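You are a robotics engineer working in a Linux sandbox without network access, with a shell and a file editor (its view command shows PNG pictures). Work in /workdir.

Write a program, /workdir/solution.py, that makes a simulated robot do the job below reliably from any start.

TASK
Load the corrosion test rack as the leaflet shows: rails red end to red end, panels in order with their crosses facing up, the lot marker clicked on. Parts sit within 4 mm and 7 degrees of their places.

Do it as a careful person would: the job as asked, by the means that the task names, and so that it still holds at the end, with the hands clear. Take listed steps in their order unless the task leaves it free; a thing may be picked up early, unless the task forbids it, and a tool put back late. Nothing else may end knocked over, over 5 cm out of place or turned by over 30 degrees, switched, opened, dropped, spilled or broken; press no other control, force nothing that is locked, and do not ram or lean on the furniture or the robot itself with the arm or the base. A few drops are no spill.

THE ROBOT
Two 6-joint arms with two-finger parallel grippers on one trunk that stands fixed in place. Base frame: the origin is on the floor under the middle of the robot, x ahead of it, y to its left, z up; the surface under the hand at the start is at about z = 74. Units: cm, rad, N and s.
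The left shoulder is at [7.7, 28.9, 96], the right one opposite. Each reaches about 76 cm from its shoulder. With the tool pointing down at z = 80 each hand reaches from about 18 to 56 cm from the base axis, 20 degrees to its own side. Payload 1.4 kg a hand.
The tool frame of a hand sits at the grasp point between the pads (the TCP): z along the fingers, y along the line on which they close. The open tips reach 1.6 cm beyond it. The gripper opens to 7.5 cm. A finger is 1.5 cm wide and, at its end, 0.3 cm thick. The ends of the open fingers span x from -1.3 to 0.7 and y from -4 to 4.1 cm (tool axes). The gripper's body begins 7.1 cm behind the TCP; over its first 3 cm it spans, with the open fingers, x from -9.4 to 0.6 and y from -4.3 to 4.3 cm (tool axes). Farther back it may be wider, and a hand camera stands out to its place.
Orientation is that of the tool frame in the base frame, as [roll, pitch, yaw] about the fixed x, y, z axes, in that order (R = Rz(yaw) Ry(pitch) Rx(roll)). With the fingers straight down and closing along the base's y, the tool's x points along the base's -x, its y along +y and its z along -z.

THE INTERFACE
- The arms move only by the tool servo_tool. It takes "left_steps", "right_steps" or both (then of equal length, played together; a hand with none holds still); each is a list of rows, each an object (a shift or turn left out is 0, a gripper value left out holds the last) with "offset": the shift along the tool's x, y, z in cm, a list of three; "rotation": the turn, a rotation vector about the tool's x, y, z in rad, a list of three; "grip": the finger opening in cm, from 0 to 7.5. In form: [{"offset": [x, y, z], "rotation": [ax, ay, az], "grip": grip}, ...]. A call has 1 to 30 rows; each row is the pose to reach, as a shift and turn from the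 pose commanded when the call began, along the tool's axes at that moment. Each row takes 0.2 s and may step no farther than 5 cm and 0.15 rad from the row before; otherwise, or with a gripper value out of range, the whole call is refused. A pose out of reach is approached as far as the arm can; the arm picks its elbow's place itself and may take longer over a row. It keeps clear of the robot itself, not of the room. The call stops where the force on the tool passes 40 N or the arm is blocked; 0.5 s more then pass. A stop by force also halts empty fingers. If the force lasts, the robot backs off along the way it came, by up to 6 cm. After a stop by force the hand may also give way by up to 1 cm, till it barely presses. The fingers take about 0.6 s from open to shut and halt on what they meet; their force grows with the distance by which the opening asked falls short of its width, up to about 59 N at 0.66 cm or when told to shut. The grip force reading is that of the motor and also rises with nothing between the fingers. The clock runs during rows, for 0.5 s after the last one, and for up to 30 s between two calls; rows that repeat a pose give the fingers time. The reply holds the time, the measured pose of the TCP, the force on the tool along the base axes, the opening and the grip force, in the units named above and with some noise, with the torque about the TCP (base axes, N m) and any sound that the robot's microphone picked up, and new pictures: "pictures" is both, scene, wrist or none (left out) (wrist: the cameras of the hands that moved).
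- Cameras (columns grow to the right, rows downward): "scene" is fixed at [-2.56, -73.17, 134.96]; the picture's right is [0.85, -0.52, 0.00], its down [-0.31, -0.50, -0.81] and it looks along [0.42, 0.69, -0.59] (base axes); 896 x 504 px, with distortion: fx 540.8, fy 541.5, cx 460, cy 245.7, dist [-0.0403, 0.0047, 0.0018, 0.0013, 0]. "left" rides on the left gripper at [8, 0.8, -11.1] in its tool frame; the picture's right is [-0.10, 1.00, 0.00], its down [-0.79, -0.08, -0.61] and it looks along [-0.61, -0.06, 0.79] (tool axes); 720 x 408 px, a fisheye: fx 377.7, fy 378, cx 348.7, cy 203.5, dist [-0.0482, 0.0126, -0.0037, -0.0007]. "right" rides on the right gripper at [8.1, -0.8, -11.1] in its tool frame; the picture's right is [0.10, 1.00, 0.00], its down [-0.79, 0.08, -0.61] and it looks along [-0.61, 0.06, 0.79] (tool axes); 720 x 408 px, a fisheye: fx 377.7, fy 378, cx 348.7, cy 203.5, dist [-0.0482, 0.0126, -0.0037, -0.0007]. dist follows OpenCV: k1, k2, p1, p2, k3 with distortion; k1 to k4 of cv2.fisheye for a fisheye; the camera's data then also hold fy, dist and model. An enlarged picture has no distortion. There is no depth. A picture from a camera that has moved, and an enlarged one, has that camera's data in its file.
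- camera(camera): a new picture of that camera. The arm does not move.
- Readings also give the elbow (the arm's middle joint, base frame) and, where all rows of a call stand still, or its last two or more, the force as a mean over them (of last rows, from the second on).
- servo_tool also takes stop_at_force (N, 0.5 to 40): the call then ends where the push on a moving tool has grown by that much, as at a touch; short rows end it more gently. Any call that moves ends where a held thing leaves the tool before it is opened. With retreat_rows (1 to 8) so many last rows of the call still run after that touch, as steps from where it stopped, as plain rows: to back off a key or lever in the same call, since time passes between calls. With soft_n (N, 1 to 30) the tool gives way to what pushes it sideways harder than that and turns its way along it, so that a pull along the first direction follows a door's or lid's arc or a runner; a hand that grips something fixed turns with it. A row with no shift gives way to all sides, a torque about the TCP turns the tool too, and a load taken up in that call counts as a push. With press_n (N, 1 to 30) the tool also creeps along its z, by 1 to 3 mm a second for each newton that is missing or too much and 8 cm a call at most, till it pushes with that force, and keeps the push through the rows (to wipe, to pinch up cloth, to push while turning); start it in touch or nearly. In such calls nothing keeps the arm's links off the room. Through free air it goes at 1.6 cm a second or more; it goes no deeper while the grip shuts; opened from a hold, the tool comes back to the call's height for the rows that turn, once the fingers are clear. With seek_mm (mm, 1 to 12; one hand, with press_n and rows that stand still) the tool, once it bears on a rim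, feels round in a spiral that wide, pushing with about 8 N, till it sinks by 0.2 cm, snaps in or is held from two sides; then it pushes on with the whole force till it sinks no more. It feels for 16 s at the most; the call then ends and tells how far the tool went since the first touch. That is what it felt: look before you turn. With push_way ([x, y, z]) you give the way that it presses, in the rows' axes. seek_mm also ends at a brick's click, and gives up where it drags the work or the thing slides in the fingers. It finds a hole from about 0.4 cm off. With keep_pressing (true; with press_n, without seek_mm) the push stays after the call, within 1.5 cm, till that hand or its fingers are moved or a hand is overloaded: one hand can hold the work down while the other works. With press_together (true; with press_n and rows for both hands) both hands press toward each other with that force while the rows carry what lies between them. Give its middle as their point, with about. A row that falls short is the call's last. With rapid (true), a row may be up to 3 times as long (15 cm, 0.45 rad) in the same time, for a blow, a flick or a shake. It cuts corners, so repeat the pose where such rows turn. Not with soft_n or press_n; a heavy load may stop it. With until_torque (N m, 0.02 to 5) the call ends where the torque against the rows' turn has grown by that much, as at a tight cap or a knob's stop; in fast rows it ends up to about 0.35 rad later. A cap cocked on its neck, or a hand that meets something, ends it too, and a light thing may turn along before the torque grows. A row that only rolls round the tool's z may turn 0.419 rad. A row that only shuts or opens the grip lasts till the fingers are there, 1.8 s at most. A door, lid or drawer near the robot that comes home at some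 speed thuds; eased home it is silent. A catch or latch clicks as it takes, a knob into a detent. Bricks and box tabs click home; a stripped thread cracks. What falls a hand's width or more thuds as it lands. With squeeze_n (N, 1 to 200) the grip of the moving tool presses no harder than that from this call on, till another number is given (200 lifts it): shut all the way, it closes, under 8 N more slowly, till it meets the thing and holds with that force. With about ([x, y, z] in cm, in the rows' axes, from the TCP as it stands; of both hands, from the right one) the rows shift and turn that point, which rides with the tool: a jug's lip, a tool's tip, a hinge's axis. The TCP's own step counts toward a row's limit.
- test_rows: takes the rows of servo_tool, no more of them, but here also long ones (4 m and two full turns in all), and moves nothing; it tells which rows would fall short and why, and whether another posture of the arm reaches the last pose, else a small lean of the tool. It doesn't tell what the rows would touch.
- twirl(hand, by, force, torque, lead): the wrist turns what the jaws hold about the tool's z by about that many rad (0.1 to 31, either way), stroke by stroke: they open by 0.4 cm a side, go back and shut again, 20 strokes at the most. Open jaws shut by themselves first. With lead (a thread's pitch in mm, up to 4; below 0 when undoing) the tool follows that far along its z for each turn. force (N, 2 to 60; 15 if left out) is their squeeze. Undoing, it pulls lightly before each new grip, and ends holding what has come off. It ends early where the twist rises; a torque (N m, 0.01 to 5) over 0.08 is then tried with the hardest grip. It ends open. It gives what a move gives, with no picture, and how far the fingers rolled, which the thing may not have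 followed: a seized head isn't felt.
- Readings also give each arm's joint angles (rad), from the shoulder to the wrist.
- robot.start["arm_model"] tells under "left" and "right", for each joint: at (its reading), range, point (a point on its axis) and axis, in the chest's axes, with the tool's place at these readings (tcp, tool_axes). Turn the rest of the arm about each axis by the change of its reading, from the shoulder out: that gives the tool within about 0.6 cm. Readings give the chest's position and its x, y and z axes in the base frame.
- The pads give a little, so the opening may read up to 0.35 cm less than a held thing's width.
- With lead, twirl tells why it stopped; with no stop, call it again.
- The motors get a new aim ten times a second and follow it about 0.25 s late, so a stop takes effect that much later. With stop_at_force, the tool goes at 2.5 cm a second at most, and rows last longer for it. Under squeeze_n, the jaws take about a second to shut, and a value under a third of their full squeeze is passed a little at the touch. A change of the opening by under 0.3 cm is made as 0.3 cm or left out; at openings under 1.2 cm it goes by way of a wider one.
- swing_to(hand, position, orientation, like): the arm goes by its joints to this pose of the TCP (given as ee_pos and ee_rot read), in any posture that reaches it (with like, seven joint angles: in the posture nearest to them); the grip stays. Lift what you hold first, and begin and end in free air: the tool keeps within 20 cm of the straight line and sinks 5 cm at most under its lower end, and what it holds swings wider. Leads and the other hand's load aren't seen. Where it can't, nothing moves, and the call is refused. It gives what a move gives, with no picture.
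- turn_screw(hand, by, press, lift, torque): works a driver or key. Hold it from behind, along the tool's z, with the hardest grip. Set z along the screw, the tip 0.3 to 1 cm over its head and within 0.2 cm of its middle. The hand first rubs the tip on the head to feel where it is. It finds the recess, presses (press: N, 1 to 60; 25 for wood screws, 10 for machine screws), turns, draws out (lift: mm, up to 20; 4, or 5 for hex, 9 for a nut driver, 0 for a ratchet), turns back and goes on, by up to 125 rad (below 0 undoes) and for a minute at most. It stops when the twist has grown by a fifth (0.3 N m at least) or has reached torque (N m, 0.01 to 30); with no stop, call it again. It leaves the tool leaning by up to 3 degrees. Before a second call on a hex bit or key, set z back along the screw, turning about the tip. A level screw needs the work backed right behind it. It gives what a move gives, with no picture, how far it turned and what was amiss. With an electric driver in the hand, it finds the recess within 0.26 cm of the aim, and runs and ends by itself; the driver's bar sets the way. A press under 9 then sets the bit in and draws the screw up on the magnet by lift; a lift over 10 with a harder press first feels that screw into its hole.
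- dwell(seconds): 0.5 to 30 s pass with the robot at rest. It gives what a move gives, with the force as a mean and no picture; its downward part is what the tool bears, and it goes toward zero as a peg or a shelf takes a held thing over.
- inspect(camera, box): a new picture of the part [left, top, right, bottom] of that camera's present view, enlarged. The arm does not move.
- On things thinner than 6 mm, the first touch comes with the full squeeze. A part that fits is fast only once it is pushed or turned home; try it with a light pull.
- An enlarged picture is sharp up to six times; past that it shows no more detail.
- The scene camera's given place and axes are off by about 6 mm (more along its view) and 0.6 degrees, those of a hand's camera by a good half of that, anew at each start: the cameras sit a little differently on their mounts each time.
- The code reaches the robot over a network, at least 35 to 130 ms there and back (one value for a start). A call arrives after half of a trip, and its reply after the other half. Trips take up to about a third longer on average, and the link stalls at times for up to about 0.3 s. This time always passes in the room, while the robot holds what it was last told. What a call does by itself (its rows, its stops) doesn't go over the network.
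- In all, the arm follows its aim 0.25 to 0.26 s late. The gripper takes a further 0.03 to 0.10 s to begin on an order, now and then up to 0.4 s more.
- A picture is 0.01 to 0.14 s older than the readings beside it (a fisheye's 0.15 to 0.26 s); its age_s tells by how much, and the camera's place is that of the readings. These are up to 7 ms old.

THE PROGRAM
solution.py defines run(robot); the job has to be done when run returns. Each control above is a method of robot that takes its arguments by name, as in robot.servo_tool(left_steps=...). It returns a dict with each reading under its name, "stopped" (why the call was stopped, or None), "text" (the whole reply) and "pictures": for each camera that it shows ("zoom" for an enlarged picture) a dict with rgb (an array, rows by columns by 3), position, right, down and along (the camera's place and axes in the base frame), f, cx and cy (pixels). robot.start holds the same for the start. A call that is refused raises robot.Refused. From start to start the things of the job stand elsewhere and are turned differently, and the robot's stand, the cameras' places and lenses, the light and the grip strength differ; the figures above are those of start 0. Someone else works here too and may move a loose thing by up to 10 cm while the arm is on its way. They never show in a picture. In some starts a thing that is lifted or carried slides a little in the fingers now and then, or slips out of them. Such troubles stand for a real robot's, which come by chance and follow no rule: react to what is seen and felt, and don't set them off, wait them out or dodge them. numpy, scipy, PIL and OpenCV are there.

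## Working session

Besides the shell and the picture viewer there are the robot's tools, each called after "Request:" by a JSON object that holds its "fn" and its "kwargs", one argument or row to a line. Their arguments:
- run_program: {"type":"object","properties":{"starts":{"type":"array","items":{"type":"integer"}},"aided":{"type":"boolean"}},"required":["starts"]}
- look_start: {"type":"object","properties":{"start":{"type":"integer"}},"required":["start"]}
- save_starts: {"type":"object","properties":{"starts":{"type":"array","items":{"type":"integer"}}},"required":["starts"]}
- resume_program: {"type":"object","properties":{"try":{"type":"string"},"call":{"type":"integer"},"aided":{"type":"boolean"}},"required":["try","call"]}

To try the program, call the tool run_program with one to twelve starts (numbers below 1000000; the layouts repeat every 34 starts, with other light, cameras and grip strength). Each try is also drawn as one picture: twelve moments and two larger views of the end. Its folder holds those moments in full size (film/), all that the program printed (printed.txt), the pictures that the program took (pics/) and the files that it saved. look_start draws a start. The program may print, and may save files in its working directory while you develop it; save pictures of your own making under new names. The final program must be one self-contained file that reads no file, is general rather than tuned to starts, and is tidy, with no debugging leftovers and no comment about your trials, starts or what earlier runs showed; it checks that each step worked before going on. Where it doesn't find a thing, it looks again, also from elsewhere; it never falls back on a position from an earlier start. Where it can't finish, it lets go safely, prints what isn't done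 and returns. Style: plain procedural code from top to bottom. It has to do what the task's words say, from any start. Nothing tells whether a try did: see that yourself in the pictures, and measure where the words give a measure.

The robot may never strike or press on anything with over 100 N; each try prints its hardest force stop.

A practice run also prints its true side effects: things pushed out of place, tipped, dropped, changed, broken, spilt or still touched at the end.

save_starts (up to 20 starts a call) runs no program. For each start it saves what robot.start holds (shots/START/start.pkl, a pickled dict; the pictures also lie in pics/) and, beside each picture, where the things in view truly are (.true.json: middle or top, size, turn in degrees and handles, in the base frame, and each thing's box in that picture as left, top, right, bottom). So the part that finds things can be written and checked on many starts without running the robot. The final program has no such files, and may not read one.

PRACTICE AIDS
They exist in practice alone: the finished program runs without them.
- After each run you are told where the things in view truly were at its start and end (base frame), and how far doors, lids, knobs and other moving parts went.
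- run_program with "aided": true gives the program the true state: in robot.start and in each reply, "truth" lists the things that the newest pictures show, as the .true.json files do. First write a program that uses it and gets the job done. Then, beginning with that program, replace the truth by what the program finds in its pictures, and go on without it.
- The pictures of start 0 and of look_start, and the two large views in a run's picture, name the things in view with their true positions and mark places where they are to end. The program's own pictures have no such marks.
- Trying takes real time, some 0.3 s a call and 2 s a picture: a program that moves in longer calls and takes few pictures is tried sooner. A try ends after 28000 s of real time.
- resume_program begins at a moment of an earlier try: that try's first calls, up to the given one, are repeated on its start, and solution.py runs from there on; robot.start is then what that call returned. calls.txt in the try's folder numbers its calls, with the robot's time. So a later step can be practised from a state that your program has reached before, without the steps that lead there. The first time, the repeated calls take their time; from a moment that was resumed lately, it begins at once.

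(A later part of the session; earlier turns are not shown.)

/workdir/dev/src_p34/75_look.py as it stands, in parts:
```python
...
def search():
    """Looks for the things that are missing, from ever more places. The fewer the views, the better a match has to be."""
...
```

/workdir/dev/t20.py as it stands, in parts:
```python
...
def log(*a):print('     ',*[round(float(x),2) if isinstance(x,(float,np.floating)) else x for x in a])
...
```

Request:
{"fn": "run_program", "kwargs": {
  "starts": [262,296,256,258,238,267,268,241]
}}

```text
start 262: the program ran to its end; ended at 1092 s after 739 calls; force stops 2, the hardest at 46 N; side effects: none; picture: runs/043_start262/film.png
truly, at the start (base frame, cm): panel rack base middle [42.1, -10.5, 77.4], turned 139.0 degrees; slotted rail middle [49.2, -7.0, 76.7], turned -45.0 degrees; slotted rail middle [62.7, 6.4, 76.7], turned 135.0 degrees; zinc plated test panel middle [75.7, -18.8, 78.9], turned -135.0 degrees; copper plated test panel middle [48.3, 18.8, 78.9], turned 45.0 degrees; black oxide test panel middle [75.0, -8.2, 78.9], turned -135.0 degrees; blue painted test panel middle [37.7, 19.6, 78.9], turned -135.0 degrees; yellow painted test panel middle [65.1, -18.1, 78.9], turned 45.0 degrees; green painted test panel middle [38.4, 9.0, 78.9], turned -135.0 degrees; lot marker middle [72.3, -24.3, 76.1], turned 84.0 degrees; red banana plug middle [35.9, 35.1, 74.6], turned -45.0 degrees; red banana plug middle [33.0, 38.0, 74.6], turned -45.0 degrees; yellow banana plug middle [29.8, 41.2, 74.6], turned -45.0 degrees; yellow banana plug middle [27.0, 44.0, 74.6], turned -45.0 degrees; red test lead middle [45.3, 47.4, 74.3]; yellow test lead middle [39.3, 53.4, 74.3]
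truly, at the end (base frame, cm): panel rack base middle [43.8, -9.4, 77.4], turned 135.0 degrees; slotted rail middle [44.8, -8.3, 78.2], turned 135.0 degrees; slotted rail middle [42.7, -10.4, 78.2], turned 135.0 degrees; zinc plated test panel middle [49.5, -15.2, 81.5], turned 135.0 degrees; copper plated test panel middle [47.6, -13.1, 81.5], turned 135.0 degrees; black oxide test panel middle [45.5, -11.1, 81.5], turned 135.0 degrees; blue painted test panel middle [43.5, -9.0, 81.5], turned 135.0 degrees; yellow painted test panel middle [41.4, -7.0, 81.5], turned 135.0 degrees; green painted test panel middle [39.3, -4.9, 81.5], turned 135.0 degrees; lot marker middle [35.7, -1.3, 79.9], turned 143.0 degrees; yellow banana plug middle [27.0, 44.0, 74.6], turned -45.0 degrees; yellow banana plug middle [29.8, 41.2, 74.6], turned -45.0 degrees; yellow test lead middle [39.3, 53.4, 74.3]; red banana plug middle [33.0, 38.0, 74.6], turned -45.0 degrees; red banana plug middle [35.9, 35.1, 74.6], turned -45.0 degrees; red test lead middle [45.3, 47.4, 74.3]
setback copper the left hand was stopped on its way
setback copper the copper has turned in the fingers
setback copper the copper is not where it was
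setback copper the left hand was stopped on its way
setback copper the right hand was stopped on its way
setback copper the right hand was stopped on its way
setback black the hand met something above the black

start 296: the program ran to its end; ended at 874 s after 605 calls; force stops 0; side effects: none; picture: runs/043_start296/film.png
truly, at the start (base frame, cm): panel rack base middle [42.1, -10.5, 77.4], turned 139.0 degrees; slotted rail middle [49.2, -7.0, 76.7], turned -45.0 degrees; slotted rail middle [62.7, 6.4, 76.7], turned 135.0 degrees; zinc plated test panel middle [75.7, -18.8, 78.9], turned -135.0 degrees; copper plated test panel middle [48.3, 18.8, 78.9], turned 45.0 degrees; black oxide test panel middle [75.0, -8.2, 78.9], turned -135.0 degrees; blue painted test panel middle [37.7, 19.6, 78.9], turned -135.0 degrees; yellow painted test panel middle [65.1, -18.1, 78.9], turned 45.0 degrees; green painted test panel middle [38.4, 9.0, 78.9], turned -135.0 degrees; lot marker middle [72.3, -24.3, 76.1], turned 84.0 degrees; red banana plug middle [35.9, 35.1, 74.6], turned -45.0 degrees; red banana plug middle [33.0, 38.0, 74.6], turned -45.0 degrees; yellow banana plug middle [29.8, 41.2, 74.6], turned -45.0 degrees; yellow banana plug middle [27.0, 44.0, 74.6], turned -45.0 degrees; corrosion test kit board middle [54.6, -1.7, 75.3], turned -45.0 degrees; red test lead middle [45.3, 47.4, 74.3]
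truly, at the end (base frame, cm): panel rack base middle [44.0, -9.7, 77.4], turned 135.0 degrees; slotted rail middle [45.1, -8.6, 78.2], turned 135.0 degrees; slotted rail middle [43.0, -10.8, 78.2], turned 135.0 degrees; zinc plated test panel middle [49.8, -15.5, 81.5], turned 135.0 degrees; copper plated test panel middle [47.8, -13.4, 81.5], turned 135.0 degrees; black oxide test panel middle [45.8, -11.4, 81.5], turned 135.0 degrees; blue painted test panel middle [43.7, -9.4, 81.5], turned 135.0 degrees; yellow painted test panel middle [41.6, -7.3, 81.5], turned 135.0 degrees; green painted test panel middle [39.6, -5.2, 81.5], turned 135.0 degrees; lot marker middle [35.9, -1.7, 79.9], turned 137.0 degrees; yellow banana plug middle [27.0, 44.0, 74.6], turned -45.0 degrees; yellow banana plug middle [29.8, 41.2, 74.6], turned -45.0 degrees; yellow test lead middle [39.3, 53.4, 74.3]; red banana plug middle [33.0, 38.0, 74.6], turned -45.0 degrees; red banana plug middle [35.9, 35.1, 74.6], turned -45.0 degrees; red test lead middle [45.3, 47.4, 74.3]

start 256: the program ran to its end; ended at 1044 s after 698 calls; force stops 0; side effects: none; picture: runs/043_start256/film.png
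truly, at the start (base frame, cm): panel rack base middle [43.0, 6.0, 77.4], turned 141.0 degrees; slotted rail middle [40.4, 28.4, 76.7], turned -50.0 degrees; slotted rail middle [48.3, 37.0, 76.7], turned 135.0 degrees; zinc plated test panel middle [61.6, 12.0, 78.9], turned -135.0 degrees; copper plated test panel middle [33.7, 49.2, 78.9], turned 45.0 degrees; black oxide test panel middle [60.8, 22.6, 78.9], turned -135.0 degrees; blue painted test panel middle [23.1, 49.8, 78.9], turned -135.0 degrees; yellow painted test panel middle [51.0, 12.6, 78.9], turned 45.0 degrees; green painted test panel middle [23.9, 39.2, 78.9], turned -135.0 degrees; lot marker middle [54.6, 12.9, 76.1], turned 149.0 degrees; corrosion test kit board middle [40.2, 28.8, 75.3], turned -45.0 degrees; red banana plug middle [21.7, 63.4, 74.6], turned -45.0 degrees; leaflet middle [59.9, 56.1, 87.3], turned -34.0 degrees; red banana plug middle [18.9, 66.3, 74.6], turned -45.0 degrees; yellow banana plug middle [15.7, 69.4, 74.6], turned -45.0 degrees; red test lead middle [31.1, 75.7, 74.3]
truly, at the end (base frame, cm): panel rack base middle [43.6, 7.7, 77.4], turned 136.0 degrees; slotted rail middle [42.6, 6.6, 78.2], turned 136.0 degrees; slotted rail middle [44.6, 8.7, 78.2], turned 136.0 degrees; zinc plated test panel middle [49.5, 1.9, 81.5], turned 136.0 degrees; copper plated test panel middle [47.5, 4.0, 81.5], turned 136.0 degrees; black oxide test panel middle [45.3, 5.9, 81.5], turned 136.0 degrees; blue painted test panel middle [43.2, 8.0, 81.5], turned 136.0 degrees; yellow painted test panel middle [41.1, 10.0, 81.5], turned 136.0 degrees; green painted test panel middle [39.2, 12.1, 81.5], turned 136.0 degrees; lot marker middle [35.4, 15.5, 79.9], turned 69.0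 degrees; red banana plug middle [21.7, 63.4, 74.6], turned -45.0 degrees; red banana plug middle [18.9, 66.3, 74.6], turned -45.0 degrees; yellow banana plug middle [15.7, 69.4, 74.6], turned -45.0 degrees; yellow banana plug middle [12.8, 72.3, 74.6], turned -45.0 degrees; red test lead middle [31.1, 75.7, 74.3]; yellow test lead middle [25.1, 81.7, 74.3]

start 258: the program ran to its end; ended at 1008 s after 663 calls; force stops 0; side effects: none; picture: runs/043_start258/film.png
truly, at the start (base frame, cm): panel rack base middle [34.3, -1.8, 77.4], turned 91.0 degrees; slotted rail middle [40.7, -9.1, 76.7], turned -90.0 degrees; slotted rail middle [61.9, -11.5, 76.7], turned 89.0 degrees; zinc plated test panel middle [51.0, -36.2, 78.9], turned 180.0 degrees; copper plated test panel middle [58.3, 9.8, 78.9], turned 0.0 degrees; black oxide test panel middle [58.1, -28.2, 78.9], turned 180.0 degrees; blue painted test panel middle [51.4, 17.8, 78.9], turned 180.0 degrees; yellow painted test panel middle [44.1, -28.1, 78.9], turned 0.0 degrees; green painted test panel middle [44.3, 9.9, 78.9], turned 180.0 degrees; lot marker middle [35.2, -31.0, 76.1], turned 13.0 degrees; corrosion test kit board middle [48.2, -9.1, 75.3], turned -90.0 degrees; black banana plug middle [60.2, -47.5, 74.6], turned -90.0 degrees; red banana plug middle [60.2, 29.5, 74.6], turned -90.0 degrees; black banana plug middle [60.2, -51.5, 74.6], turned -90.0 degrees; green banana plug middle [60.2, -56.0, 74.6], turned -90.0 degrees; red banana plug middle [60.2, 33.5, 74.6], turned -90.0 degrees
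truly, at the end (base frame, cm): panel rack base middle [35.3, -1.1, 77.4], turned 91.0 degrees; slotted rail middle [36.8, -1.0, 78.2], turned 91.0 degrees; slotted rail middle [33.8, -1.1, 78.2], turned 91.0 degrees; zinc plated test panel middle [35.3, -9.3, 81.5], turned 91.0 degrees; copper plated test panel middle [35.4, -6.4, 81.5], turned 91.0 degrees; black oxide test panel middle [35.4, -3.5, 81.5], turned 91.0 degrees; blue painted test panel middle [35.3, -0.6, 81.5], turned 91.0 degrees; yellow painted test panel middle [35.4, 2.3, 81.5], turned 91.0 degrees; green painted test panel middle [35.3, 5.2, 81.5], turned 91.0 degrees; lot marker middle [35.2, 10.3, 79.9], turned 64.0 degrees
setback zinc the zinc is not where it was
setback blue cannot make out how the blue sits in the fingers
setback blue no clear way for the right hand

start 238: the program ran to its end; ended at 820 s after 509 calls; force stops 0; side effects: none; picture: runs/043_start238/film.png
truly, at the start (base frame, cm): panel rack base middle [41.8, -13.0, 77.4], turned -90.0 degrees; slotted rail middle [28.3, -15.3, 76.7], turned -78.0 degrees; slotted rail middle [58.6, -8.6, 74.4], turned 82.0 degrees; zinc plated test panel middle [42.6, -40.0, 78.9], turned 180.0 degrees; copper plated test panel middle [50.0, 5.9, 78.9], turned 0.0 degrees; black oxide test panel middle [49.7, -32.1, 78.9], turned 180.0 degrees; blue painted test panel middle [43.0, 14.0, 78.9], turned 180.0 degrees; yellow painted test panel middle [35.7, -32.0, 78.9], turned 0.0 degrees; green painted test panel middle [36.0, 6.0, 78.9], turned 180.0 degrees; lot marker middle [27.3, -44.2, 76.1], turned -47.0 degrees; corrosion test kit board middle [39.8, -13.0, 75.3], turned -90.0 degrees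; red banana plug middle [50.2, 24.5, 74.6], turned -90.0 degrees; red banana plug middle [50.2, 28.5, 74.6], turned -90.0 degrees; yellow banana plug middle [50.2, 33.0, 74.6], turned -90.0 degrees; yellow banana plug middle [50.2, 37.0, 74.6], turned -90.0 degrees; red test lead middle [65.6, 26.5, 74.3]
truly, at the end (base frame, cm): panel rack base middle [42.0, -12.9, 77.4], turned -90.0 degrees; slotted rail middle [43.5, -13.0, 78.2], turned -90.0 degrees; slotted rail middle [40.5, -13.0, 78.2], turned -90.0 degrees; zinc plated test panel middle [42.1, -4.8, 81.5], turned -90.0 degrees; copper plated test panel middle [42.1, -7.7, 81.5], turned -90.0 degrees; black oxide test panel middle [42.1, -10.6, 81.5], turned -90.0 degrees; blue painted test panel middle [42.1, -13.5, 81.5], turned -90.0 degrees; yellow painted test panel middle [42.0, -16.4, 81.5], turned -90.0 degrees; green painted test panel middle [42.0, -19.3, 81.5], turned -90.0 degrees; lot marker middle [42.0, -24.3, 79.9], turned -110.0 degrees; black banana plug middle [50.2, -56.5, 74.6], turned -90.0 degrees; black banana plug middle [50.2, -52.5, 74.6], turned -90.0 degrees; green banana plug middle [50.2, -61.0, 74.6], turned -90.0 degrees; green banana plug middle [50.2, -65.0, 74.6], turned -90.0 degrees

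start 267: the program ran to its end; ended at 838 s after 519 calls; force stops 0; side effects: none; picture: runs/043_start267/film.png
truly, at the start (base frame, cm): panel rack base middle [41.5, -9.0, 77.4], turned -90.0 degrees; slotted rail middle [32.0, -9.0, 76.7], turned -90.0 degrees; slotted rail middle [58.6, -10.3, 74.4], turned 98.0 degrees; zinc plated test panel middle [42.5, -36.0, 78.9], turned 180.0 degrees; copper plated test panel middle [49.5, 10.0, 78.9], turned 0.0 degrees; black oxide test panel middle [49.5, -28.0, 78.9], turned 180.0 degrees; blue painted test panel middle [42.5, 18.0, 78.9], turned 180.0 degrees; yellow painted test panel middle [35.5, -28.0, 78.9], turned 0.0 degrees; green painted test panel middle [35.5, 10.0, 78.9], turned 180.0 degrees; lot marker middle [27.7, -39.2, 76.1], turned 73.0 degrees; corrosion test kit board middle [39.5, -9.0, 75.3], turned -90.0 degrees; red banana plug middle [50.2, 29.5, 74.6], turned -90.0 degrees; red banana plug middle [50.2, 33.5, 74.6], turned -90.0 degrees; yellow banana plug middle [50.2, 38.0, 74.6], turned -90.0 degrees; yellow banana plug middle [50.2, 42.0, 74.6], turned -90.0 degrees; leaflet middle [72.4, -16.0, 87.3], turned -89.0 degrees
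truly, at the end (base frame, cm): panel rack base middle [41.7, -8.9, 77.4], turned -89.0 degrees; slotted rail middle [40.2, -8.9, 78.2], turned -89.0 degrees; slotted rail middle [43.2, -8.8, 78.2], turned -89.0 degrees; zinc plated test panel middle [41.7, -0.6, 81.5], turned -89.0 degrees; copper plated test panel middle [41.7, -3.5, 81.5], turned -89.0 degrees; black oxide test panel middle [41.8, -6.4, 81.5], turned -89.0 degrees; blue painted test panel middle [41.8, -9.3, 81.5], turned -89.0 degrees; yellow painted test panel middle [41.8, -12.2, 81.5], turned -89.0 degrees; green painted test panel middle [41.9, -15.1, 81.5], turned -89.0 degrees; lot marker middle [41.9, -20.3, 79.9], turned -133.0 degrees; yellow banana plug middle [50.2, 42.0, 74.6], turned -90.0 degrees; yellow banana plug middle [50.2, 38.0, 74.6], turned -90.0 degrees
setback second rail the second rail lies otherwise than thought

start 268: the program ran to its end; ended at 1000 s after 605 calls; force stops 0; side effects: none; picture: runs/043_start268/film.png
truly, at the start (base frame, cm): panel rack base middle [52.4, -17.8, 77.4], turned 92.0 degrees; slotted rail middle [40.9, -8.6, 76.7], turned -92.0 degrees; slotted rail middle [59.9, -9.1, 76.7], turned 88.0 degrees; zinc plated test panel middle [50.7, -35.9, 78.9], turned 178.0 degrees; copper plated test panel middle [58.9, 9.9, 78.9], turned -2.0 degrees; black oxide test panel middle [57.9, -28.1, 78.9], turned 178.0 degrees; blue painted test panel middle [52.2, 18.1, 78.9], turned 178.0 degrees; yellow painted test panel middle [43.9, -27.7, 78.9], turned -2.0 degrees; green painted test panel middle [45.0, 10.3, 78.9], turned 178.0 degrees; lot marker middle [33.8, -13.2, 76.1], turned -44.0 degrees; corrosion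 test kit board middle [48.4, -8.8, 75.3], turned -92.0 degrees; red banana plug middle [60.2, 29.5, 74.6], turned -90.0 degrees; black banana plug middle [60.2, -47.5, 74.6], turned -90.0 degrees; black banana plug middle [60.2, -51.5, 74.6], turned -90.0 degrees; green banana plug middle [60.2, -56.0, 74.6], turned -90.0 degrees; red banana plug middle [60.2, 33.5, 74.6], turned -90.0 degrees
truly, at the end (base frame, cm): panel rack base middle [52.4, -17.8, 77.4], turned 92.0 degrees; slotted rail middle [53.9, -17.7, 78.2], turned 92.0 degrees; slotted rail middle [50.9, -17.8, 78.2], turned 92.0 degrees; zinc plated test panel middle [52.6, -26.0, 81.5], turned 92.0 degrees; copper plated test panel middle [52.5, -23.1, 81.5], turned 92.0 degrees; black oxide test panel middle [52.6, -20.2, 81.5], turned 92.0 degrees; blue painted test panel middle [52.3, -17.3, 81.5], turned 92.0 degrees; yellow painted test panel middle [52.3, -14.4, 81.5], turned 92.0 degrees; green painted test panel middle [52.1, -11.5, 81.5], turned 92.0 degrees; lot marker middle [51.9, -6.4, 79.9], turned 136.0 degrees
setback black the black or the base has shifted
setback green the green or the base has shifted

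start 241: the program ran to its end; ended at 942 s after 625 calls; force stops 0; side effects: none; picture: runs/043_start241/film.png
truly, at the start (base frame, cm): panel rack base middle [36.5, -7.1, 77.4], turned 89.0 degrees; slotted rail middle [41.9, -15.0, 76.7], turned -89.0 degrees; slotted rail middle [60.9, -14.7, 76.7], turned 91.0 degrees; zinc plated test panel middle [52.8, -41.8, 78.9], turned -179.0 degrees; copper plated test panel middle [59.2, 4.3, 78.9], turned 1.0 degrees; black oxide test panel middle [59.7, -33.7, 78.9], turned -179.0 degrees; blue painted test panel middle [52.1, 12.2, 78.9], turned -179.0 degrees; yellow painted test panel middle [45.7, -33.9, 78.9], turned 1.0 degrees; green painted test panel middle [45.2, 4.1, 78.9], turned -179.0 degrees; lot marker middle [44.0, -39.5, 76.1], turned -134.0 degrees; red banana plug middle [60.2, 24.5, 74.6], turned -90.0 degrees; corrosion test kit board middle [49.4, -14.9, 75.3], turned -89.0 degrees; yellow banana plug middle [60.2, 33.0, 74.6], turned -90.0 degrees; black banana plug middle [60.2, -52.5, 74.6], turned -90.0 degrees; black banana plug middle [60.2, -56.5, 74.6], turned -90.0 degrees; yellow banana plug middle [60.2, 37.0, 74.6], turned -90.0 degrees
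truly, at the end (base frame, cm): panel rack base middle [36.6, -7.0, 77.4], turned 89.0 degrees; slotted rail middle [38.1, -7.0, 78.2], turned 89.0 degrees; slotted rail middle [35.0, -7.0, 78.2], turned 89.0 degrees; zinc plated test panel middle [36.4, -15.2, 81.5], turned 89.0 degrees; copper plated test panel middle [36.4, -12.3, 81.5], turned 89.0 degrees; black oxide test panel middle [36.5, -9.4, 81.5], turned 89.0 degrees; blue painted test panel middle [36.6, -6.5, 81.5], turned 89.0 degrees; yellow painted test panel middle [36.7, -3.6, 81.5], turned 89.0 degrees; green painted test panel middle [36.7, -0.7, 81.5], turned 89.0 degrees; lot marker middle [36.8, 4.4, 79.9], turned -157.0 degrees
setback copper the copper is not where it was
setback copper there is no way to bring the copper to its place
setback blue no clear way for the right hand
```

```bash
cd /workdir; grep -n -E "STEP|SETBACK|TEXT" runs/043_start262/log.txt | cut -c1-230 | sed -n 8,40p; cat ev sm | head -30
```

```text
365: 250.3 STEP zinc place right 1.62 None 
417: 286.4 STEP copper pick left 6.54 0.3 [-0.   -0.5  -0.87  0.    0.35  7.01]
444: 318.8 STEP copper hand over left 6.27 5.0 [-0.94 -0.   -0.34  1.53  0.    6.96]
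471: 351.2 grip left 2.1 stopped in row 2 (right hand): the held thing left the tool; the commanded pose is now the measured one op 2.09 F [ 0.8  2.1 -1.6] 0.1 TEXT stopped in row 2 (right hand): the held thing left the tool; the 
473: 355.2   servo left 28 F [0.9 1.4 0. ] op 2.09 lag [ -11.38  -37.59   -3.75   44.22    4.52 -129.95] TEXT stops so far: 1, the hardest at 44 N | stopped in row 5 (left hand): the force on the tool passed its limit at 44 N (the
474: 355.2 SETBACK the left hand was stopped on its way
475: 357.6   servo left 6 F [  6.8   3.6 -17.4] op 2.06 lag [-0.78 -0.04 -1.12  1.21  4.12 -0.21] TEXT stops so far: 1, the hardest at 44 N
476: 362.2   servo right 23 F [ -2.1   3.  -10.1] op 1.87 lag [ 1.19 -0.62 -1.11  0.92  1.41  2.91] TEXT right hand out of reach, approached as far as the arm can: row 15 (row 15: joint 4 at its end (1 is at the shoulder); short b
477: 362.2 SETBACK the copper has turned in the fingers
478: 364.5   servo left 8 F [ 1.8  5.8 -7. ] op 2.09 lag [-0.11  0.37 -1.35  3.58  1.96 -1.77] TEXT left hand out of reach, approached as far as the arm can: row 7 (row 7: joint 4 at its end (1 is at the shoulder); short by 0.7 cm
479: 366.3   servo right 9 F [ 0.9  2.7 -7.1] op 1.85 lag [ 0.2   0.05 -3.32 -0.65 -1.05 -0.65] TEXT right hand out of reach, approached as far as the arm can: row 4 (row 4: joint 4 at its end (1 is at the shoulder); short by 0.8 
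480: 367.7   servo right 3 F [ 3.9  3.8 -4.1] op 1.85 lag [-0.11 -0.1   0.41 -0.36  0.67 -0.04] TEXT stops so far: 1, the hardest at 44 N
481: 369.1   servo right 3 F [ 2.8  2.3 -1.2] op 1.85 lag [-0.3  -0.32  0.73 -1.03  1.52 -0.09] TEXT stops so far: 1, the hardest at 44 N
482: 370.9 grip right 2.52 None op 2.54 F [-4.4 -0.3 -3.1] 0.9 TEXT stops so far: 1, the hardest at 44 N
483: 372.3   servo right 5 F [ 4.3  5.2 -6.2] op 2.59 lag [ 0.47  0.98 -0.87  1.08 -0.98 -0.76] TEXT right hand out of reach, approached as far as the arm can: row 4 (row 4: joint 4 at its end (1 is at the shoulder); short by 0.8 
484: 373.6   servo right 4 F [ 15.5   8.8 -13.5] op 2.66 lag [ 0.71  1.11 -1.55 -0.62 -2.64 -1.17] TEXT right hand out of reach, approached as far as the arm can: row 4 (row 4: joint 4 at its end (1 is at the shoulder); short by 0
485: 373.6 SETBACK the copper is not where it was
486: 374.7   servo left 8 F [-8.6 -3.   8.1] op 2.11 lag [-0.05 -0.11 -3.78 -0.64  0.44  0.02] TEXT left hand out of reach, approached as far as the arm can: row 2 (row 2: joint 4 at its end (1 is at the shoulder); short by 0.8 cm
487: 376.0   servo right 6 F [ -0.4   1.1 -16.2] op 2.69 lag [ 0.33  0.21 -3.45  0.39 -3.01 -0.29] TEXT right hand out of reach, approached as far as the arm can: row 3 (row 3: joint 4 at its end (1 is at the shoulder); short by 0
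488: 378.8   servo left 28 F [-1.9  1.8 -2.7] op 2.11 lag [  -8.27  -45.69   -6.22   50.3    28.43 -113.61] TEXT stops so far: 2, the hardest at 46 N | stopped in row 9 (left hand): the force on the tool passed its limit at 46 N (
489: 378.8 SETBACK the left hand was stopped on its way
490: 379.6   servo left 6 F [-1.5 -2.4  1.9] op 2.42 lag [ 0.02 -0.   -3.98  0.36 -0.6  -0.42] TEXT left hand out of reach, approached as far as the arm can: row 1 (row 1: joint 4 at its end (1 is at the shoulder); short by 0.7 cm
491: 380.7   servo right 15 F [-4.8  3.5 -3. ] op 2.54 lag [ 0.69  0.8  -4.93  0.52 -7.78 -0.36] TEXT right hand out of reach, approached as far as the arm can: row 2 (row 2: joint 4, 5 at its end (1 is at the shoulder); short by 
492: 389.7   servo right 28 F [-1.1  0.9 -1.6] op 2.54 lag [-1.02 -1.19  1.47 -8.13  7.13 -0.18] TEXT stops so far: 2, the hardest at 46 N
493: 391.9   servo right 7 F [ 1.4 -0.2  0.9] op 2.54 lag [-0.97 -1.03  2.66 -7.92  7.25 -0.47] TEXT stops so far: 2, the hardest at 46 N
494: 391.9 SETBACK the right hand was stopped on its way
495: 398.5   servo left 28 F [-0.9 -0.1  1.4] op 2.4 lag [ 1.13  0.29  1.08  0.65 -1.99 -0.58] TEXT stops so far: 2, the hardest at 46 N
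496: 400.2   servo left 5 F [0.6 1.  1.2] op 2.4 lag [ 1.25  0.48  0.9   0.38 -2.15 -0.61] TEXT stops so far: 2, the hardest at 46 N
497: 401.6 grip left 7.5 None op 7.46 F [-0.7  0.   0.4] 0.1 TEXT stops so far: 2, the hardest at 46 N
499: 408.3   servo right 28 F [-4.   3.1 -4.2] op 2.54 lag [-2.17 -2.35  6.74 -7.02  6.48 -0.07] TEXT stops so far: 2, the hardest at 46 N
500: 410.1   servo right 7 F [-1.7  3.8 -2.1] op 2.54 lag [-1.74 -2.94  8.05 -9.06  5.31 -0.26] TEXT right hand out of reach, approached as far as the arm can: row 6 (row 6: joint 4 at its end (1 is at the shoulder); short by 1.0 
501: 410.1 SETBACK the right hand was stopped on its way
502: 411.1 grip left 7.5 None op 7.46 F [-0.9  0.  -0.3] 0.0 TEXT stops so far: 2, the hardest at 46 N
#!/usr/bin/env python3
# ev RUN S [n] [which...]: the n log lines before each setback
import sys,re,glob
L=[re.sub(r' cpu.*','',l.rstrip()) for l in open(glob.glob('/workdir/runs/%s_start%s/log.txt'%(sys.argv[1],sys.argv[2]))[0])]
L=[l for l in L if re.search('STEP|SETBACK|match (?!base)|hold |ACC|stage|inserted|snap|seat check|TEXT|closing|search|guess',l)]
n=int(sys.argv[3]) if len(sys.argv)>3 else 12;k=0
for i,l in enumerate(L):
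    if 'SETBACK' in l:
        if len(sys.argv)<5 or str(k) in sys.argv[4:]:
            out=[]
            for x in L[max(0,i-n):i+1]:
                x=re.sub(r' +',' ',x.strip());x=re.sub(r' baseerr.*| colours [\d.]+ \d+','',x)
                if ' snap ' in x:out.append('%s s%s%s'%(x.split()[0],x.split()[2],x.split()[4][0]+'z'*('zoom' in x)))
                else:out.append('  '+x.split(' ',1)[1][:150 if 'TEXT' not in x else 260])
            print('\n'.join(out),'\n')
        k+=1
#!/usr/bin/env python3
import sys,glob,cv2,os
import numpy as np
ims=[]
for a in sys.argv[2:]:
    s_,n=a.split(':');d=glob.glob('/workdir/runs/%s_start%s'%(sys.argv[1],s_))[0]
    im=cv2.imread('%s/s%03d.jpg'%(d,int(n)));s=408/im.shape[0];im=cv2.resize(im,None,fx=s,fy=s,interpolation=cv2.INTER_AREA)[:,:720]
    im=np.pad(im,((0,408-im.shape[0]),(0,720-im.shape[1]),(0,0)));cv2.putText(im,a,(5,20),0,.7,(0,0,255),2);ims.append(im)
if len(ims)%2 and len(ims)>1:ims.append(0*ims[0])
if os.path.exists('/workdir/my/m.png'):os.remove('/workdir/my/m.png')
cv2.imwrite('/workdir/my/m.png',np.vstack([np.hstack(ims[k:k+2]) for k in range(0,len(ims),2)]))
```

```bash
cd /workdir && sed -n 444,473p runs/043_start262/log.txt | sed -e 's/ cpu.*//' | cut -c1-260; sed -n 502,560p runs/043_start262/log.txt | grep -E "STEP|SETBACK|search|snap|guess" | cut -c1-140 | head -20
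```

```text
 318.8 STEP copper hand over left 6.27 5.0 [-0.94 -0.   -0.34  1.53  0.    6.96]
 324.8   servo left 22 F [-0.2 -0.5  0.8] op 0.19 lag [-0.18 -0.08 -0.25 -0.61  0.53 -0.02]
 324.8  locate left 0.78 [-0.19  0.29 -0.23  0.18 -0.09  0.14]
 324.8  snap 55 look left
 324.8   match copper edges 0.65 0.71 67.0 colours 0.58 43 [-0.01  0.01 -0.01  0.    0.06  0.1 ]
 324.8   hold copper [ 0.05 -0.    0.02  0.08  0.31 -0.07] there [True] 1
 326.4 grip right 6.8 None op 6.79 F [-0.2  0.6 -0.3] 0.1
 332.4   servo right 26 F [-2.4 -3.  -0.6] op 6.79 lag [ 0.12 -0.02 -0.37 -0.34 -0.47 -0.21]
 332.4  meet 0.42 [-0.18 -0.03 -0.08 -0.52  0.2  -0.26]
 332.4  snap 56 meet right
 334.3   servo right 4 F [2.4 0.7 0.9] op 6.79 lag [ 0.08 -0.09 -0.12  0.01 -0.39  0.12]
 335.7   servo right 3 F [2.5 0.3 2.2] op 6.79 lag [-0.01 -0.02 -0.1  -0.11 -0.4   0.13]
 337.1   servo right 3 F [-1.6 -1.1  0.6] op 6.79 lag [ 0.03  0.01 -0.15 -0.27 -0.31  0.03]
 338.5   servo right 3 F [ 0.7  0.  -0.3] op 6.79 lag [ 0.11 -0.01 -0.05 -0.39 -0.33  0.04]
 339.9   servo right 3 F [-0.7 -1.4  0.1] op 6.79 lag [ 0.11 -0.   -0.07 -0.21 -0.36 -0.06]
 339.9  meet 0.41 [ 0.2  -0.05 -0.05 -0.27 -0.05 -0.15]
 339.9  snap 57 meet right
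 341.5   servo right 3 F [-1.4 -1.1  1.1] op 6.79 lag [ 0.14  0.07 -0.06 -0.08 -0.07  0.07]
 342.9   servo right 3 F [ 1.3  0.5 -0.4] op 6.79 lag [ 0.03  0.03 -0.1  -0.14 -0.01  0.02]
 344.3   servo right 3 F [0.8 0.1 0.4] op 6.79 lag [ 0.02  0.06 -0.07 -0.23 -0.21 -0.  ]
 345.7   servo right 3 F [ 0.8 -1.5  1.2] op 6.79 lag [ 0.04  0.07 -0.02 -0.21 -0.36 -0.05]
 347.1   servo right 3 F [1.4 0.8 0.8] op 6.79 lag [ 0.02  0.09 -0.09 -0.41 -0.24  0.04]
 347.1  meet 0.41 [ 0.03 -0.03 -0.02 -0.09 -0.08 -0.07]
 347.1  snap 58 meet right
 348.3   servo right 1 F [1.1 0.5 1.3] op 6.79 lag [ 0.04  0.05 -0.11 -0.5  -0.32 -0.04]
 348.3 closing copper [ 0.08  0.04 -0.09 -0.57  0.21 -0.04]
 350.3 grip right 0 None op 4.9 F [1.1 1.5 1.5] 53.7
 351.2 grip left 2.1 stopped in row 2 (right hand): the held thing left the tool; the commanded pose is now the measured one op 2.09 F [ 0.8  2.1 -1.6] 0.1 TEXT stopped in row 2 (right hand): the held thing left the tool; the commanded pose is now the measured
 353.4   servo left 7 F [ 12.5  -1.1 -13.9] op 2.11 lag [-0.07  0.01 -0.8   2.19  1.96 -2.12]
 355.2   servo left 28 F [0.9 1.4 0. ] op 2.09 lag [ -11.38  -37.59   -3.75   44.22    4.52 -129.95] TEXT stops so far: 1, the hardest at 44 N | stopped in row 5 (left hand): the force on the tool passed its limit at 44 N (the readings are from after the stop)
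 414.1  snap 59 look scene cpu 60.64 wall 660.46
 414.1  snap 60 zoom scene cpu 60.86 wall 661.67
 414.1 search ['copper'] [18.13 11.71 78.2 ]
 419.1  snap 61 look left cpu 61.07 wall 666.55
 419.1    guess copper [ 18.8   12.56 106.7 ] [-0.19  0.52  0.83] edges 0.58 colours 0.0
 419.1    guess copper [21.33 15.65 74.23] [-0.97  0.2   0.12] edges 0.68 colours 0.8
 419.1    guess copper [21.29 15.66 74.16] [-1. -0.  0.] edges 0.59 colours 0.8
 419.1    guess copper [21.33 15.64 74.21] [-0.97 -0.2  -0.13] edges 0.69 colours 0.72
 419.1    guess copper [21.35 15.84 75.36] [-0.95 -0.26  0.15] edges 0.8 colours 0.78
 419.1    guess copper [22.78 15.07 76.05] [-0.94 -0.12 -0.33] edges 0.42 colours 0.69
 419.1    guess copper [22.78 15.12 75.97] [-0.89 -0.14 -0.44] edges 0.48 colours 0.83
 419.1    guess copper [22.05 13.38 76.35] [-0.86  0.15 -0.48] edges 0.42 colours 0.64
 419.1    guess copper [21.14 14.14 76.33] [ 0.88 -0.03 -0.48] edges 0.39 colours 0.66
 419.1  snap 62 zoom scene cpu 66.41 wall 676.93
 427.2  snap 63 look left cpu 66.72 wall 680.13
 427.2  snap 64 zoom left cpu 66.94 wall 681.45
 429.4  snap 65 look left cpu 67.3 wall 684.18
 429.4  snap 66 zoom left cpu 67.51 wall 685.66
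 431.5  snap 67 look left cpu 67.89 wall 688.53
 431.5  snap 68 zoom left cpu 68.11 wall 689.81
```

```bash
cd /workdir && ./sm 043 262:56 262:58 262:59 262:61; ls runs/043_start262/film; sed -n 1,3p runs/043_start262/calls.txt | cut -c1-300; awk '$0 ~ /35[0-9]\.[0-9]/' runs/043_start262/calls.txt | cut -c1-200 | head
```

```text
00_0s.png
01_46s.png
02_85s.png
03_137s.png
04_193s.png
05_272s.png
06_383s.png
07_518s.png
08_681s.png
09_843s.png
10_990s.png
11_1092s.png
1 1.6 s servo_tool
2 1.7 s camera
3 3.4 s servo_tool
228 350.3 s servo_tool
229 351.2 s servo_tool
230 353.4 s servo_tool
231 353.8 s test_rows
232 355.2 s servo_tool
233 357.6 s servo_tool
```

View /workdir/my/m.png

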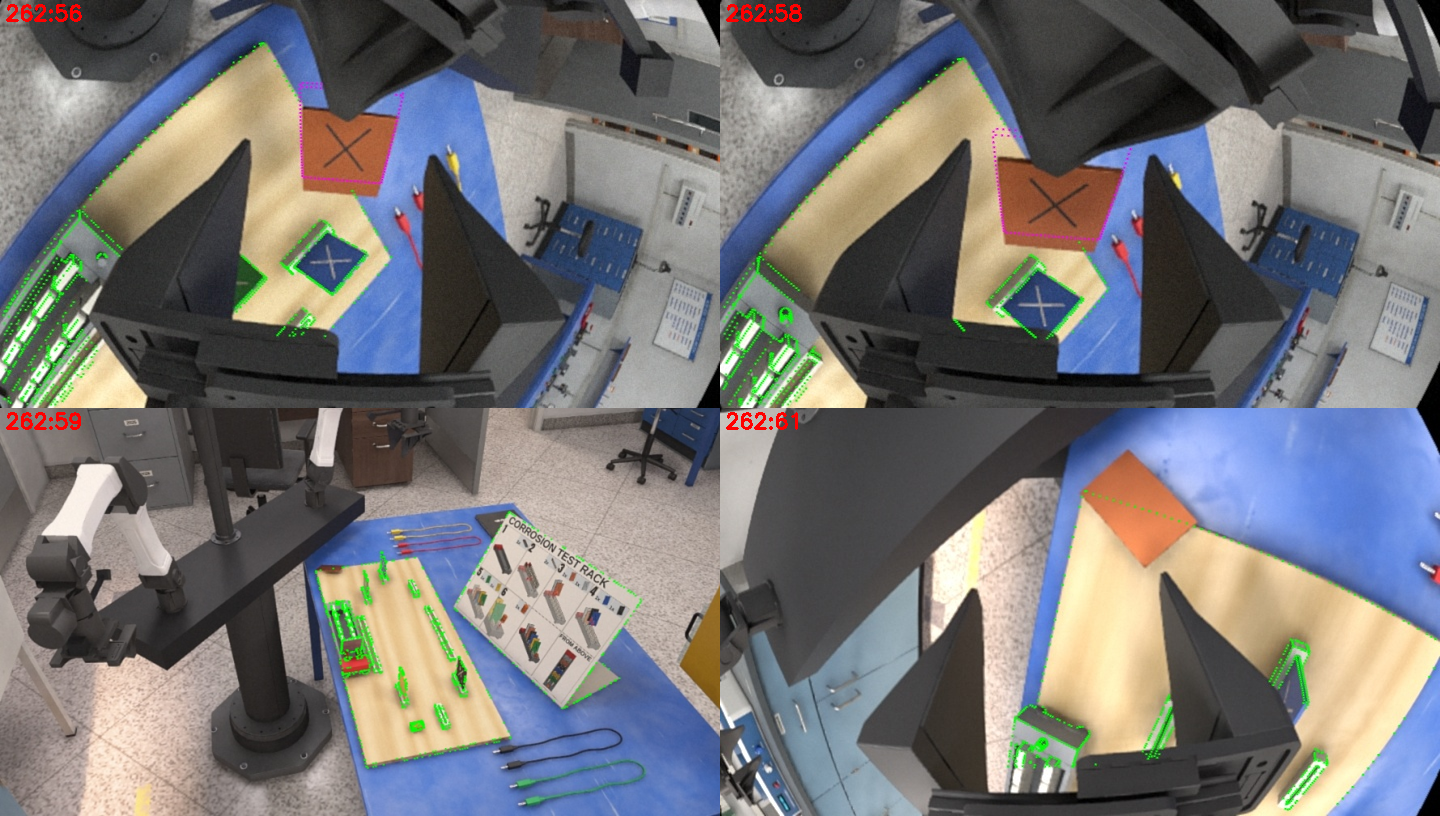

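```bash
cd /workdir && python3 - <<'EOF'
import glob,re
rows=[]
for f in sorted(glob.glob('runs/0[34]*_start*/log.txt')):
    L=open(f).read().splitlines();cur=None
    for i,l in enumerate(L):
        if 'STEP' in l:
            cur=None
            if 'hand over' in l: cur=dict(run=f.split('/')[1],name=l.split('STEP')[1].split('hand over')[0].strip(),w=l.split('hand over')[1].split()[2],m=[],snap=[],hold='',sb='');rows.append(cur)
        elif cur:
            m=re.search(r' meet ([\d.]+) ',l)
            if m: cur['m'].append(float(m.group(1)))
            m=re.search(r'snap (\d+) meet',l)
            if m: cur['snap'].append(int(m.group(1)))
            if '  hold ' in l and cur['m']: cur['hold']=re.search(r'\[.*?\]',l).group(0)
            if 'SETBACK' in l and not cur['sb']: cur['sb']=l.split('SETBACK')[1][:40]
print(len(rows))
import numpy as np
print(np.histogram([r['m'][-1] for r in rows if r['m']],np.arange(0,1.01,.1))[0])
for r in rows:
    h=np.array(r['hold'][1:-1].split(),float) if r['hold'] else np.zeros(6)
    if r['m'] and (min(r['m'])<0.6 or r['sb'] or abs(h[:3]).max()>0.3): print(r['run'],r['name'],r['w'],r['m'],r['snap'][:1],r['hold'],r['sb'])
EOF
grep -n "def align_camera" -A22 src/50_vision.py; cat dev/t20.py; cat dev/dbg.py | head -50
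```

```text
64
[ 0  0  3  0  3 14 35  6  0  0]
030_start123 black 0.3 [0.62, 0.58, 0.55] [112] [-0.25  0.01 -0.11 -0.03 -0.68  0.08] 
030_start86 zinc 0.3 [0.67, 0.58, 0.56] [67] [-0.02 -0.    0.01 -0.02 -0.31  0.02] 
031_start5 copper 0.3 [0.77, 0.74, 0.69] [148] [-0.37  0.   -0.21 -0.03 -0.73 -0.04] 
031_start5 copper 0.3 [0.37, 0.39, 0.43] [154] [ 0.11 -0.01  0.04  0.    0.31 -0.04] 
032_start1 yellow 0.3 [0.51, 0.57] [284]   the hands met too early
032_start1 yellow 0.3 [0.55, 0.53, 0.59] [287] [-0.03 -0.01  0.16 -0.01 -0.43 -0.02] 
032_start14 first rail 0.8 [0.72, 0.65, 0.56] [24] [ 0.04  0.02 -0.09  0.27  0.15  0.19] 
032_start8 second rail 0.8 [0.54, 0.61, 0.66] [50] [ 0.07  0.   -0.08 -0.   -0.29  0.08] 
032_start8 copper 0.3 [0.43, 0.48, 0.59] [121] [-0.08  0.01  0.1  -0.   -0.22  0.04] 
033_start120 zinc 0.3 [0.69, 0.66, 0.59] [53] [ 0.03 -0.    0.    0.03 -0.14 -0.04] 
037_start122 black 0.3 [0.19, 0.24, 0.2] [79] [-0.04 -0.    0.05  0.06  0.28 -0.1 ] 
037_start97 second rail 0.8 [0.66, 0.6, 0.48] [23] [ 0.03  0.02 -0.07  0.2   0.21  0.17] 
037_start98 copper 0.3 [0.21, 0.25, 0.25] [51] [ 0.    0.03  0.13 -0.1  -0.03  0.25] 
037_start98 copper 5.0 [0.57, 0.62, 0.55] [56] [ 0.04  0.    0.04 -0.04  0.16 -0.02] 
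039_start136 second rail 0.8 [0.83, 0.81, 0.73] [25]   no clear way for the right hand
039_start165 first rail 0.8 [0.51, 0.34, 0.59] [15] [ 0.08  0.01  0.07  0.01 -0.15  0.05] 
039_start45 copper 0.3 [0.59, 0.67, 0.69] [87] [-0.19 -0.01  0.13  0.05 -0.13 -0.06] 
041_start222 zinc 0.3 [0.67, 0.62, 0.57] [57] [-0.01  0.02 -0.1  -0.06 -0.1   0.13] 
041_start233 second rail 0.8 [0.67, 0.58, 0.5] [23] [ 0.06  0.01 -0.    0.17 -0.08  0.13] 
041_start233 black 0.3 [0.57, 0.58, 0.58] [74] [-0.23 -0.    0.05 -0.03  0.01  0.02] 
043_start258 black 0.3 [0.18, 0.21, 0.2] [84] [-0.11  0.    0.26  0.08  0.16 -0.07] 
043_start262 copper 5.0 [0.42, 0.41, 0.41] [56]   the left hand was stopped on its way
043_start268 copper 0.3 [0.43, 0.46, 0.5] [54] [-0.04  0.01 -0.11  0.04 -0.1   0.05] 
043_start296 copper 5.0 [0.59, 0.6, 0.58] [60] [ 0.11  0.01  0.04 -0.08 -0.26 -0.02] 
exec(open('/workdir/dev/hs.py').read())
def log(*a):print('     ',*[round(float(x),2) if isinstance(x,(float,np.floating)) else x for x in a])
for a in sys.argv[1:]:
    run,n=a.split(':');d='/workdir/runs/%s/'%run
    TINTS.clear()
    for l in open(d+'log.txt'):
        if ' tint ' in l:TINTS[l.split()[2]]=[float(x) for x in l[l.index('[')+1:l.index(']')].split()]
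    v=view_of(d+'s%03d.pkl'%int(n));t=[t for t in THINGS.values() if t['hand']][0];print(a,t['name'],t['hand'],v['camera'],slip(t)[[0,2,4]])
    check_hold(t['name'],[v])
import pickle as _pk, time as _tm
np.set_printoptions(precision=2, suppress=True, linewidth=200)
_LOG = {}
def log(*a, reply=None):
    if 'f' not in _LOG: _LOG['f'] = open('log.txt', 'a'); _LOG['n'] = 0
    if reply is not None:
        _LOG['t'] = reply.get('time', _LOG.get('t', 0))
        extra = [l for l in reply.get('text', '').split('\n') if l.split(':')[0].replace('left_', '').replace('right_', '') not in ('time', 'ee_pos', 'ee_rot', 'wrist_force', 'wrist_torque', 'opening', 'gripper_force', 'joint angles', 'elbow', 'chest position', 'chest axes', 'mean force', '') and 'joints allow' not in l]
        if extra: a = a + ('TEXT', ' | '.join(extra)[:400])
    print('%6.1f' % _LOG.get('t', 0), *[round(float(x), 2) if isinstance(x, (float, np.floating)) else x for x in a], file=_LOG['f'], flush=True)
def snap(tag, view):
    _LOG['n'] = _LOG.get('n', 0) + 1
    im = view['rgb'][:, :, ::-1].copy()
    st = RANDOM.bit_generator.state
    for movers, col in (([t for t in THINGS.values() if not t['hand']], (0, 255, 0)), ([t for t in THINGS.values() if t['hand']], (255, 0, 255))):
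        if movers:
            for u in project(view, visible_edges(view, movers)[0]): cv2.circle(im, (int(u[0] * 16 + .5), int(u[1] * 16 + .5)), 8, col, -1, cv2.LINE_AA, 4)
    cv2.imwrite('s%03d.jpg' % _LOG['n'], im)
    strip = lambda d: {k: v for k, v in d.items() if k not in ('shape', 'smooth', 'maps', 'colours', 'robot', 'rgb')}
    _pk.dump(dict(arms=ARMS, state={k: (strip(v) if k == 'scene' else v) for k, v in STATE.items() if k != 'robot'}, things={n: strip(t) for n, t in THINGS.items()}, view=strip(view), png=cv2.imencode('.png', view['rgb'])[1]), open('s%03d.pkl' % _LOG['n'], 'wb'))
    log(' snap', _LOG['n'], tag, view['camera'], 'cpu', _tm.process_time(), 'wall', _tm.time() - _LOG.setdefault('w', _tm.time()))
def report():
    for n, t in THINGS.items(): log('THING', n, middle_of(t), turn_of(t['pose']) * 57.3, t['sure'], t['votes'])
def accuracy(name):
    T = _LOG.get('truth')
    if not T or 'base' not in THINGS or name == 'base': return
    t = THINGS[name]
    mid = lambda t: apply(t['pose'], [(t['shape']['points'].min(0) + t['shape']['points'].max(0)) / 2])[0]
    key = 'rail' if name in RAILS else name + ' ' if name in PANELS else name
    c = [np.array(x['centre']) for x in T if key in x['name'] and 'plug' not in x['name'] and 'lead' not in x['name']]
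    b = [np.array(x['centre']) for x in T if 'rack base' in x['name']]
    if c and b:
        c = min(c, key=lambda p: norm(p - mid(t)))
        err = (mid(t) - mid(THINGS['base']) - 0.05 * Z) - (c - b[0])
        log('  ACC', name, err, 'tool', err @ tool_pose(t['hand'])[:3, :3], 'baseerr', mid(THINGS['base']) - b[0])
class _Robot:
    def __init__(self, r): self._r = r; self.start = r.start; self.Refused = r.Refused
    def __getattr__(self, k):
        def call(**a):
            r = getattr(self._r, k)(**a)
            if k == 'camera' and r.get('truth'): _LOG['truth'] = r['truth']['things'] if isinstance(r['truth'], dict) else r['truth']
            return r
        return call
_run = run
def run(robot):
    import resource
    try: _run(_Robot(robot))
    finally: log('RSS', resource.getrusage(resource.RUSAGE_SELF).ru_maxrss // 1024, 'cpu', _tm.process_time())
```

```bash
cd /workdir && cat dev/hs.py; grep -n "^def " src/50_vision.py src/60_find.py | cut -c1-140; grep -n -A16 "def align_camera" src/*.py | cut -d- -f3- ; python3 - <<'EOF'
import cv2,numpy as np
ims=[]
for r,n in (('037_start122',80),('037_start98',52),('043_start258',85),('031_start5',155),('043_start268',55),('039_start165',16)):
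    im=cv2.imread(f'runs/{r}/s{n:03d}.jpg')[:330,110:590];cv2.putText(im,r,(5,20),0,.6,(0,0,255),2);ims.append(im)
cv2.imwrite('my/m.png',np.vstack([np.hstack(ims[:3]),np.hstack(ims[3:])]))
EOF
```

```text
# replay of the two-view hold checks
exec(open('/workdir/dev/lib.py').read())
cv2.setNumThreads(1)
num=lambda s:[float(x) for x in re.findall(r'-?\d+\.\d*(?:e-?\d+)?',s)]
def accuracy(n):pass
def cases(pat):
    out=[]
    for f in sorted(glob.glob('/workdir/runs/%s/log.txt'%pat)):
        L=open(f).read().split('\n');snaps=[];hand=None
        for i,l in enumerate(L):
            w=l.split()
            if len(w)>2 and w[1]=='snap':snaps.append((int(w[2]),w[3],w[4]))
            if len(w)>3 and w[1]=='STEP':hand=w[5] if w[2] in('first','second') else w[4]
            if len(w)>2 and w[1]=='hold' and w[-1]=='2':
                own=[n for n,t,c in snaps if c==hand and t=='look'][-1];rest=[x for x in L[i:i+150] if 'SETBACK' in x or 'STEP' in x or 'peck' in x]
                out.append(dict(dir=f[:-7],own=own,zoom=snaps[-1][0],name=' '.join(w[2:4]) if w[2] in('first','second') else w[2],old=num(l[l.index('['):])[:6],ok=not rest or 'STEP' in rest[0]))
    return out
def view_of(f):
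    d=pickle.load(open(f,'rb'))
    ARMS.clear();ARMS.update(d['arms']);THINGS.clear();STATE['setbacks']=0
    for k,t in d['things'].items():THINGS[k]=dict(t,shape=shape(t['kind']))
    v=d['view'];v['rgb']=cv2.imdecode(d['png'],1);v.update(smooth=cv2.GaussianBlur(v['rgb'].astype(np.float32),(0,0),.7),maps={},robot=robot_bodies())
    return v
def load_case(c):
    TINTS.clear()
    for l in open(c['dir']+'log.txt'):
        if ' tint ' in l:TINTS[l.split()[2]]=[float(x) for x in l[l.index('[')+1:l.index(']')].split()]
    return [view_of(c['dir']+'s%03d.pkl'%n) for n in(c['own'],c['zoom'])]
def slip(t,pose=None): return change_of(np.eye(4),inv(tool_pose(t['hand']))@(t['pose'] if pose is None else pose)@t['grasp'])*[1,1,1,57,57,57]
src/50_vision.py:5:def given_pose(picture):
src/50_vision.py:12:def robot_bodies():
src/50_vision.py:27:def make_view(camera, picture, pose):
src/50_vision.py:37:def project(view, points):
src/50_vision.py:55:def rays_of(view, pixels):
src/50_vision.py:62:def inside(view, pixels, rim=3):
src/50_vision.py:66:def sample(image, pixels):
src/50_vision.py:71:def cast(origin, rays, bodies):
src/50_vision.py:93:def scene_of(view, movers=()):
src/50_vision.py:99:def visible_edges(view, movers):
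src/50_vision.py:118:def edge_map(view, blur):
src/50_vision.py:136:def edge_score(view, blur, pixels, normals):
src/50_vision.py:143:def edge_peaks(view, pixels, normals, reach):
src/50_vision.py:156:def washed_out(view, pixels):
src/50_vision.py:163:def pixel_motion(view, points, pivot):
src/50_vision.py:170:def about(pivot, change):
src/50_vision.py:174:def coarse_search(view, points, normals, pivot, doubt):
src/50_vision.py:192:def settle(seen, count, pivot, doubt, change):
src/50_vision.py:215:def fit(views, movers, pivot, doubt):
src/50_vision.py:233:def doubt_of(shifts, turns, axes=np.eye(4)):
src/60_find.py:24:def kind_of(name):
src/60_find.py:28:def new_thing(name, pose):
src/60_find.py:32:def is_seated(name):
src/60_find.py:36:def shades_of(rgb):
src/60_find.py:41:def learn_tint(view):
src/60_find.py:54:def colour_numbers(rgb, tint):
src/60_find.py:61:def painted(view, paint):
src/60_find.py:68:def spots_of(thing):
src/60_find.py:81:def showing(view, thing, points, normals):
src/60_find.py:89:def paint_share(views, thing):
src/60_find.py:100:def inset(points):
src/60_find.py:105:def ground(points):
src/60_find.py:110:def on_plane(view, pixels, height):
src/60_find.py:115:def pixel_grid(view, step):
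src/60_find.py:119:def evidence(view, paints):
src/60_find.py:138:def colour_scores(views, evidences, thing, poses):
src/60_find.py:153:def rail_holders():
src/60_find.py:158:def key_blobs(view, maps, thing):
src/60_find.py:166:def resting_guesses(views, evidences, thing):
src/60_find.py:187:def cover_scores(views, evidences, thing, poses, near):
src/60_find.py:201:def tumbled_guesses(views, evidences, thing, near):
src/60_find.py:225:def adjust(views, thing, shift, turn, tilt=0.002):
src/60_find.py:234:def fit_at_rest(views, thing, may_lean=True):
src/60_find.py:251:def sharpest_first(views, thing):
src/60_find.py:259:def worth_of(views, thing, edges, near):
src/60_find.py:273:def spot(name, views, least, near=None, hints=()):
src/60_find.py:292:def spot_in_holders(views):
src/60_find.py:310:def line_contrast(view, thing, points, across, normals):
src/60_find.py:324:def read_marks(views, thing):
src/60_find.py:348:def align_camera(view, doubt, pivot=None, still=None):
src/60_find.py:358:def register(scene):
src/60_find.py:370:def outline_scores(views, maps, face, rim, poses):
src/60_find.py:380:def spot_board(views):
src/60_find.py:405:def spot_leaflet(views):
src/60_find.py:348:def align_camera(view, doubt, pivot=None, still=None):
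    """Corrects a view's pose by the things that stand still; returns how well they match."""
    still = still or [thing for thing in THINGS.values() if not thing['hand'] and thing['kind'] != 'leaflet']
    for shrink in (1, 9):
        motion, found, counts, _ = fit([view], still, view['pose'][:3, 3] if pivot is None else pivot, doubt / shrink)
        for body in [view] + [body for body in view['robot'] if body['camera'] == view['camera']]:
            body['pose'] = inv(motion) @ body['pose']
    return found @ counts / max(counts.sum(), 200)


def register(scene):
    """Aligns the scene camera with the board and the panels on it. Parallel edges can mislead a fit, so the best of many counts."""
    board, best = THINGS['board']['pose'], (0, scene['pose'])
    still = [THINGS['board']] + [new_thing(name, board @ frame((x, y, 0))) for name, (x, y) in zip(PANELS, PANEL_HOLDERS)]
    for _ in range(14):
        trial = dict(scene, pose=about(board[:3, 3], RANDOM.normal(size=6) * (0.4, 0.4, 0, 0, 0, 0.02)) @ best[1])
        best = max(best, (align_camera(trial, doubt_of(0.4, 0.005), still=still), trial['pose']), key=lambda result: result[0])
```

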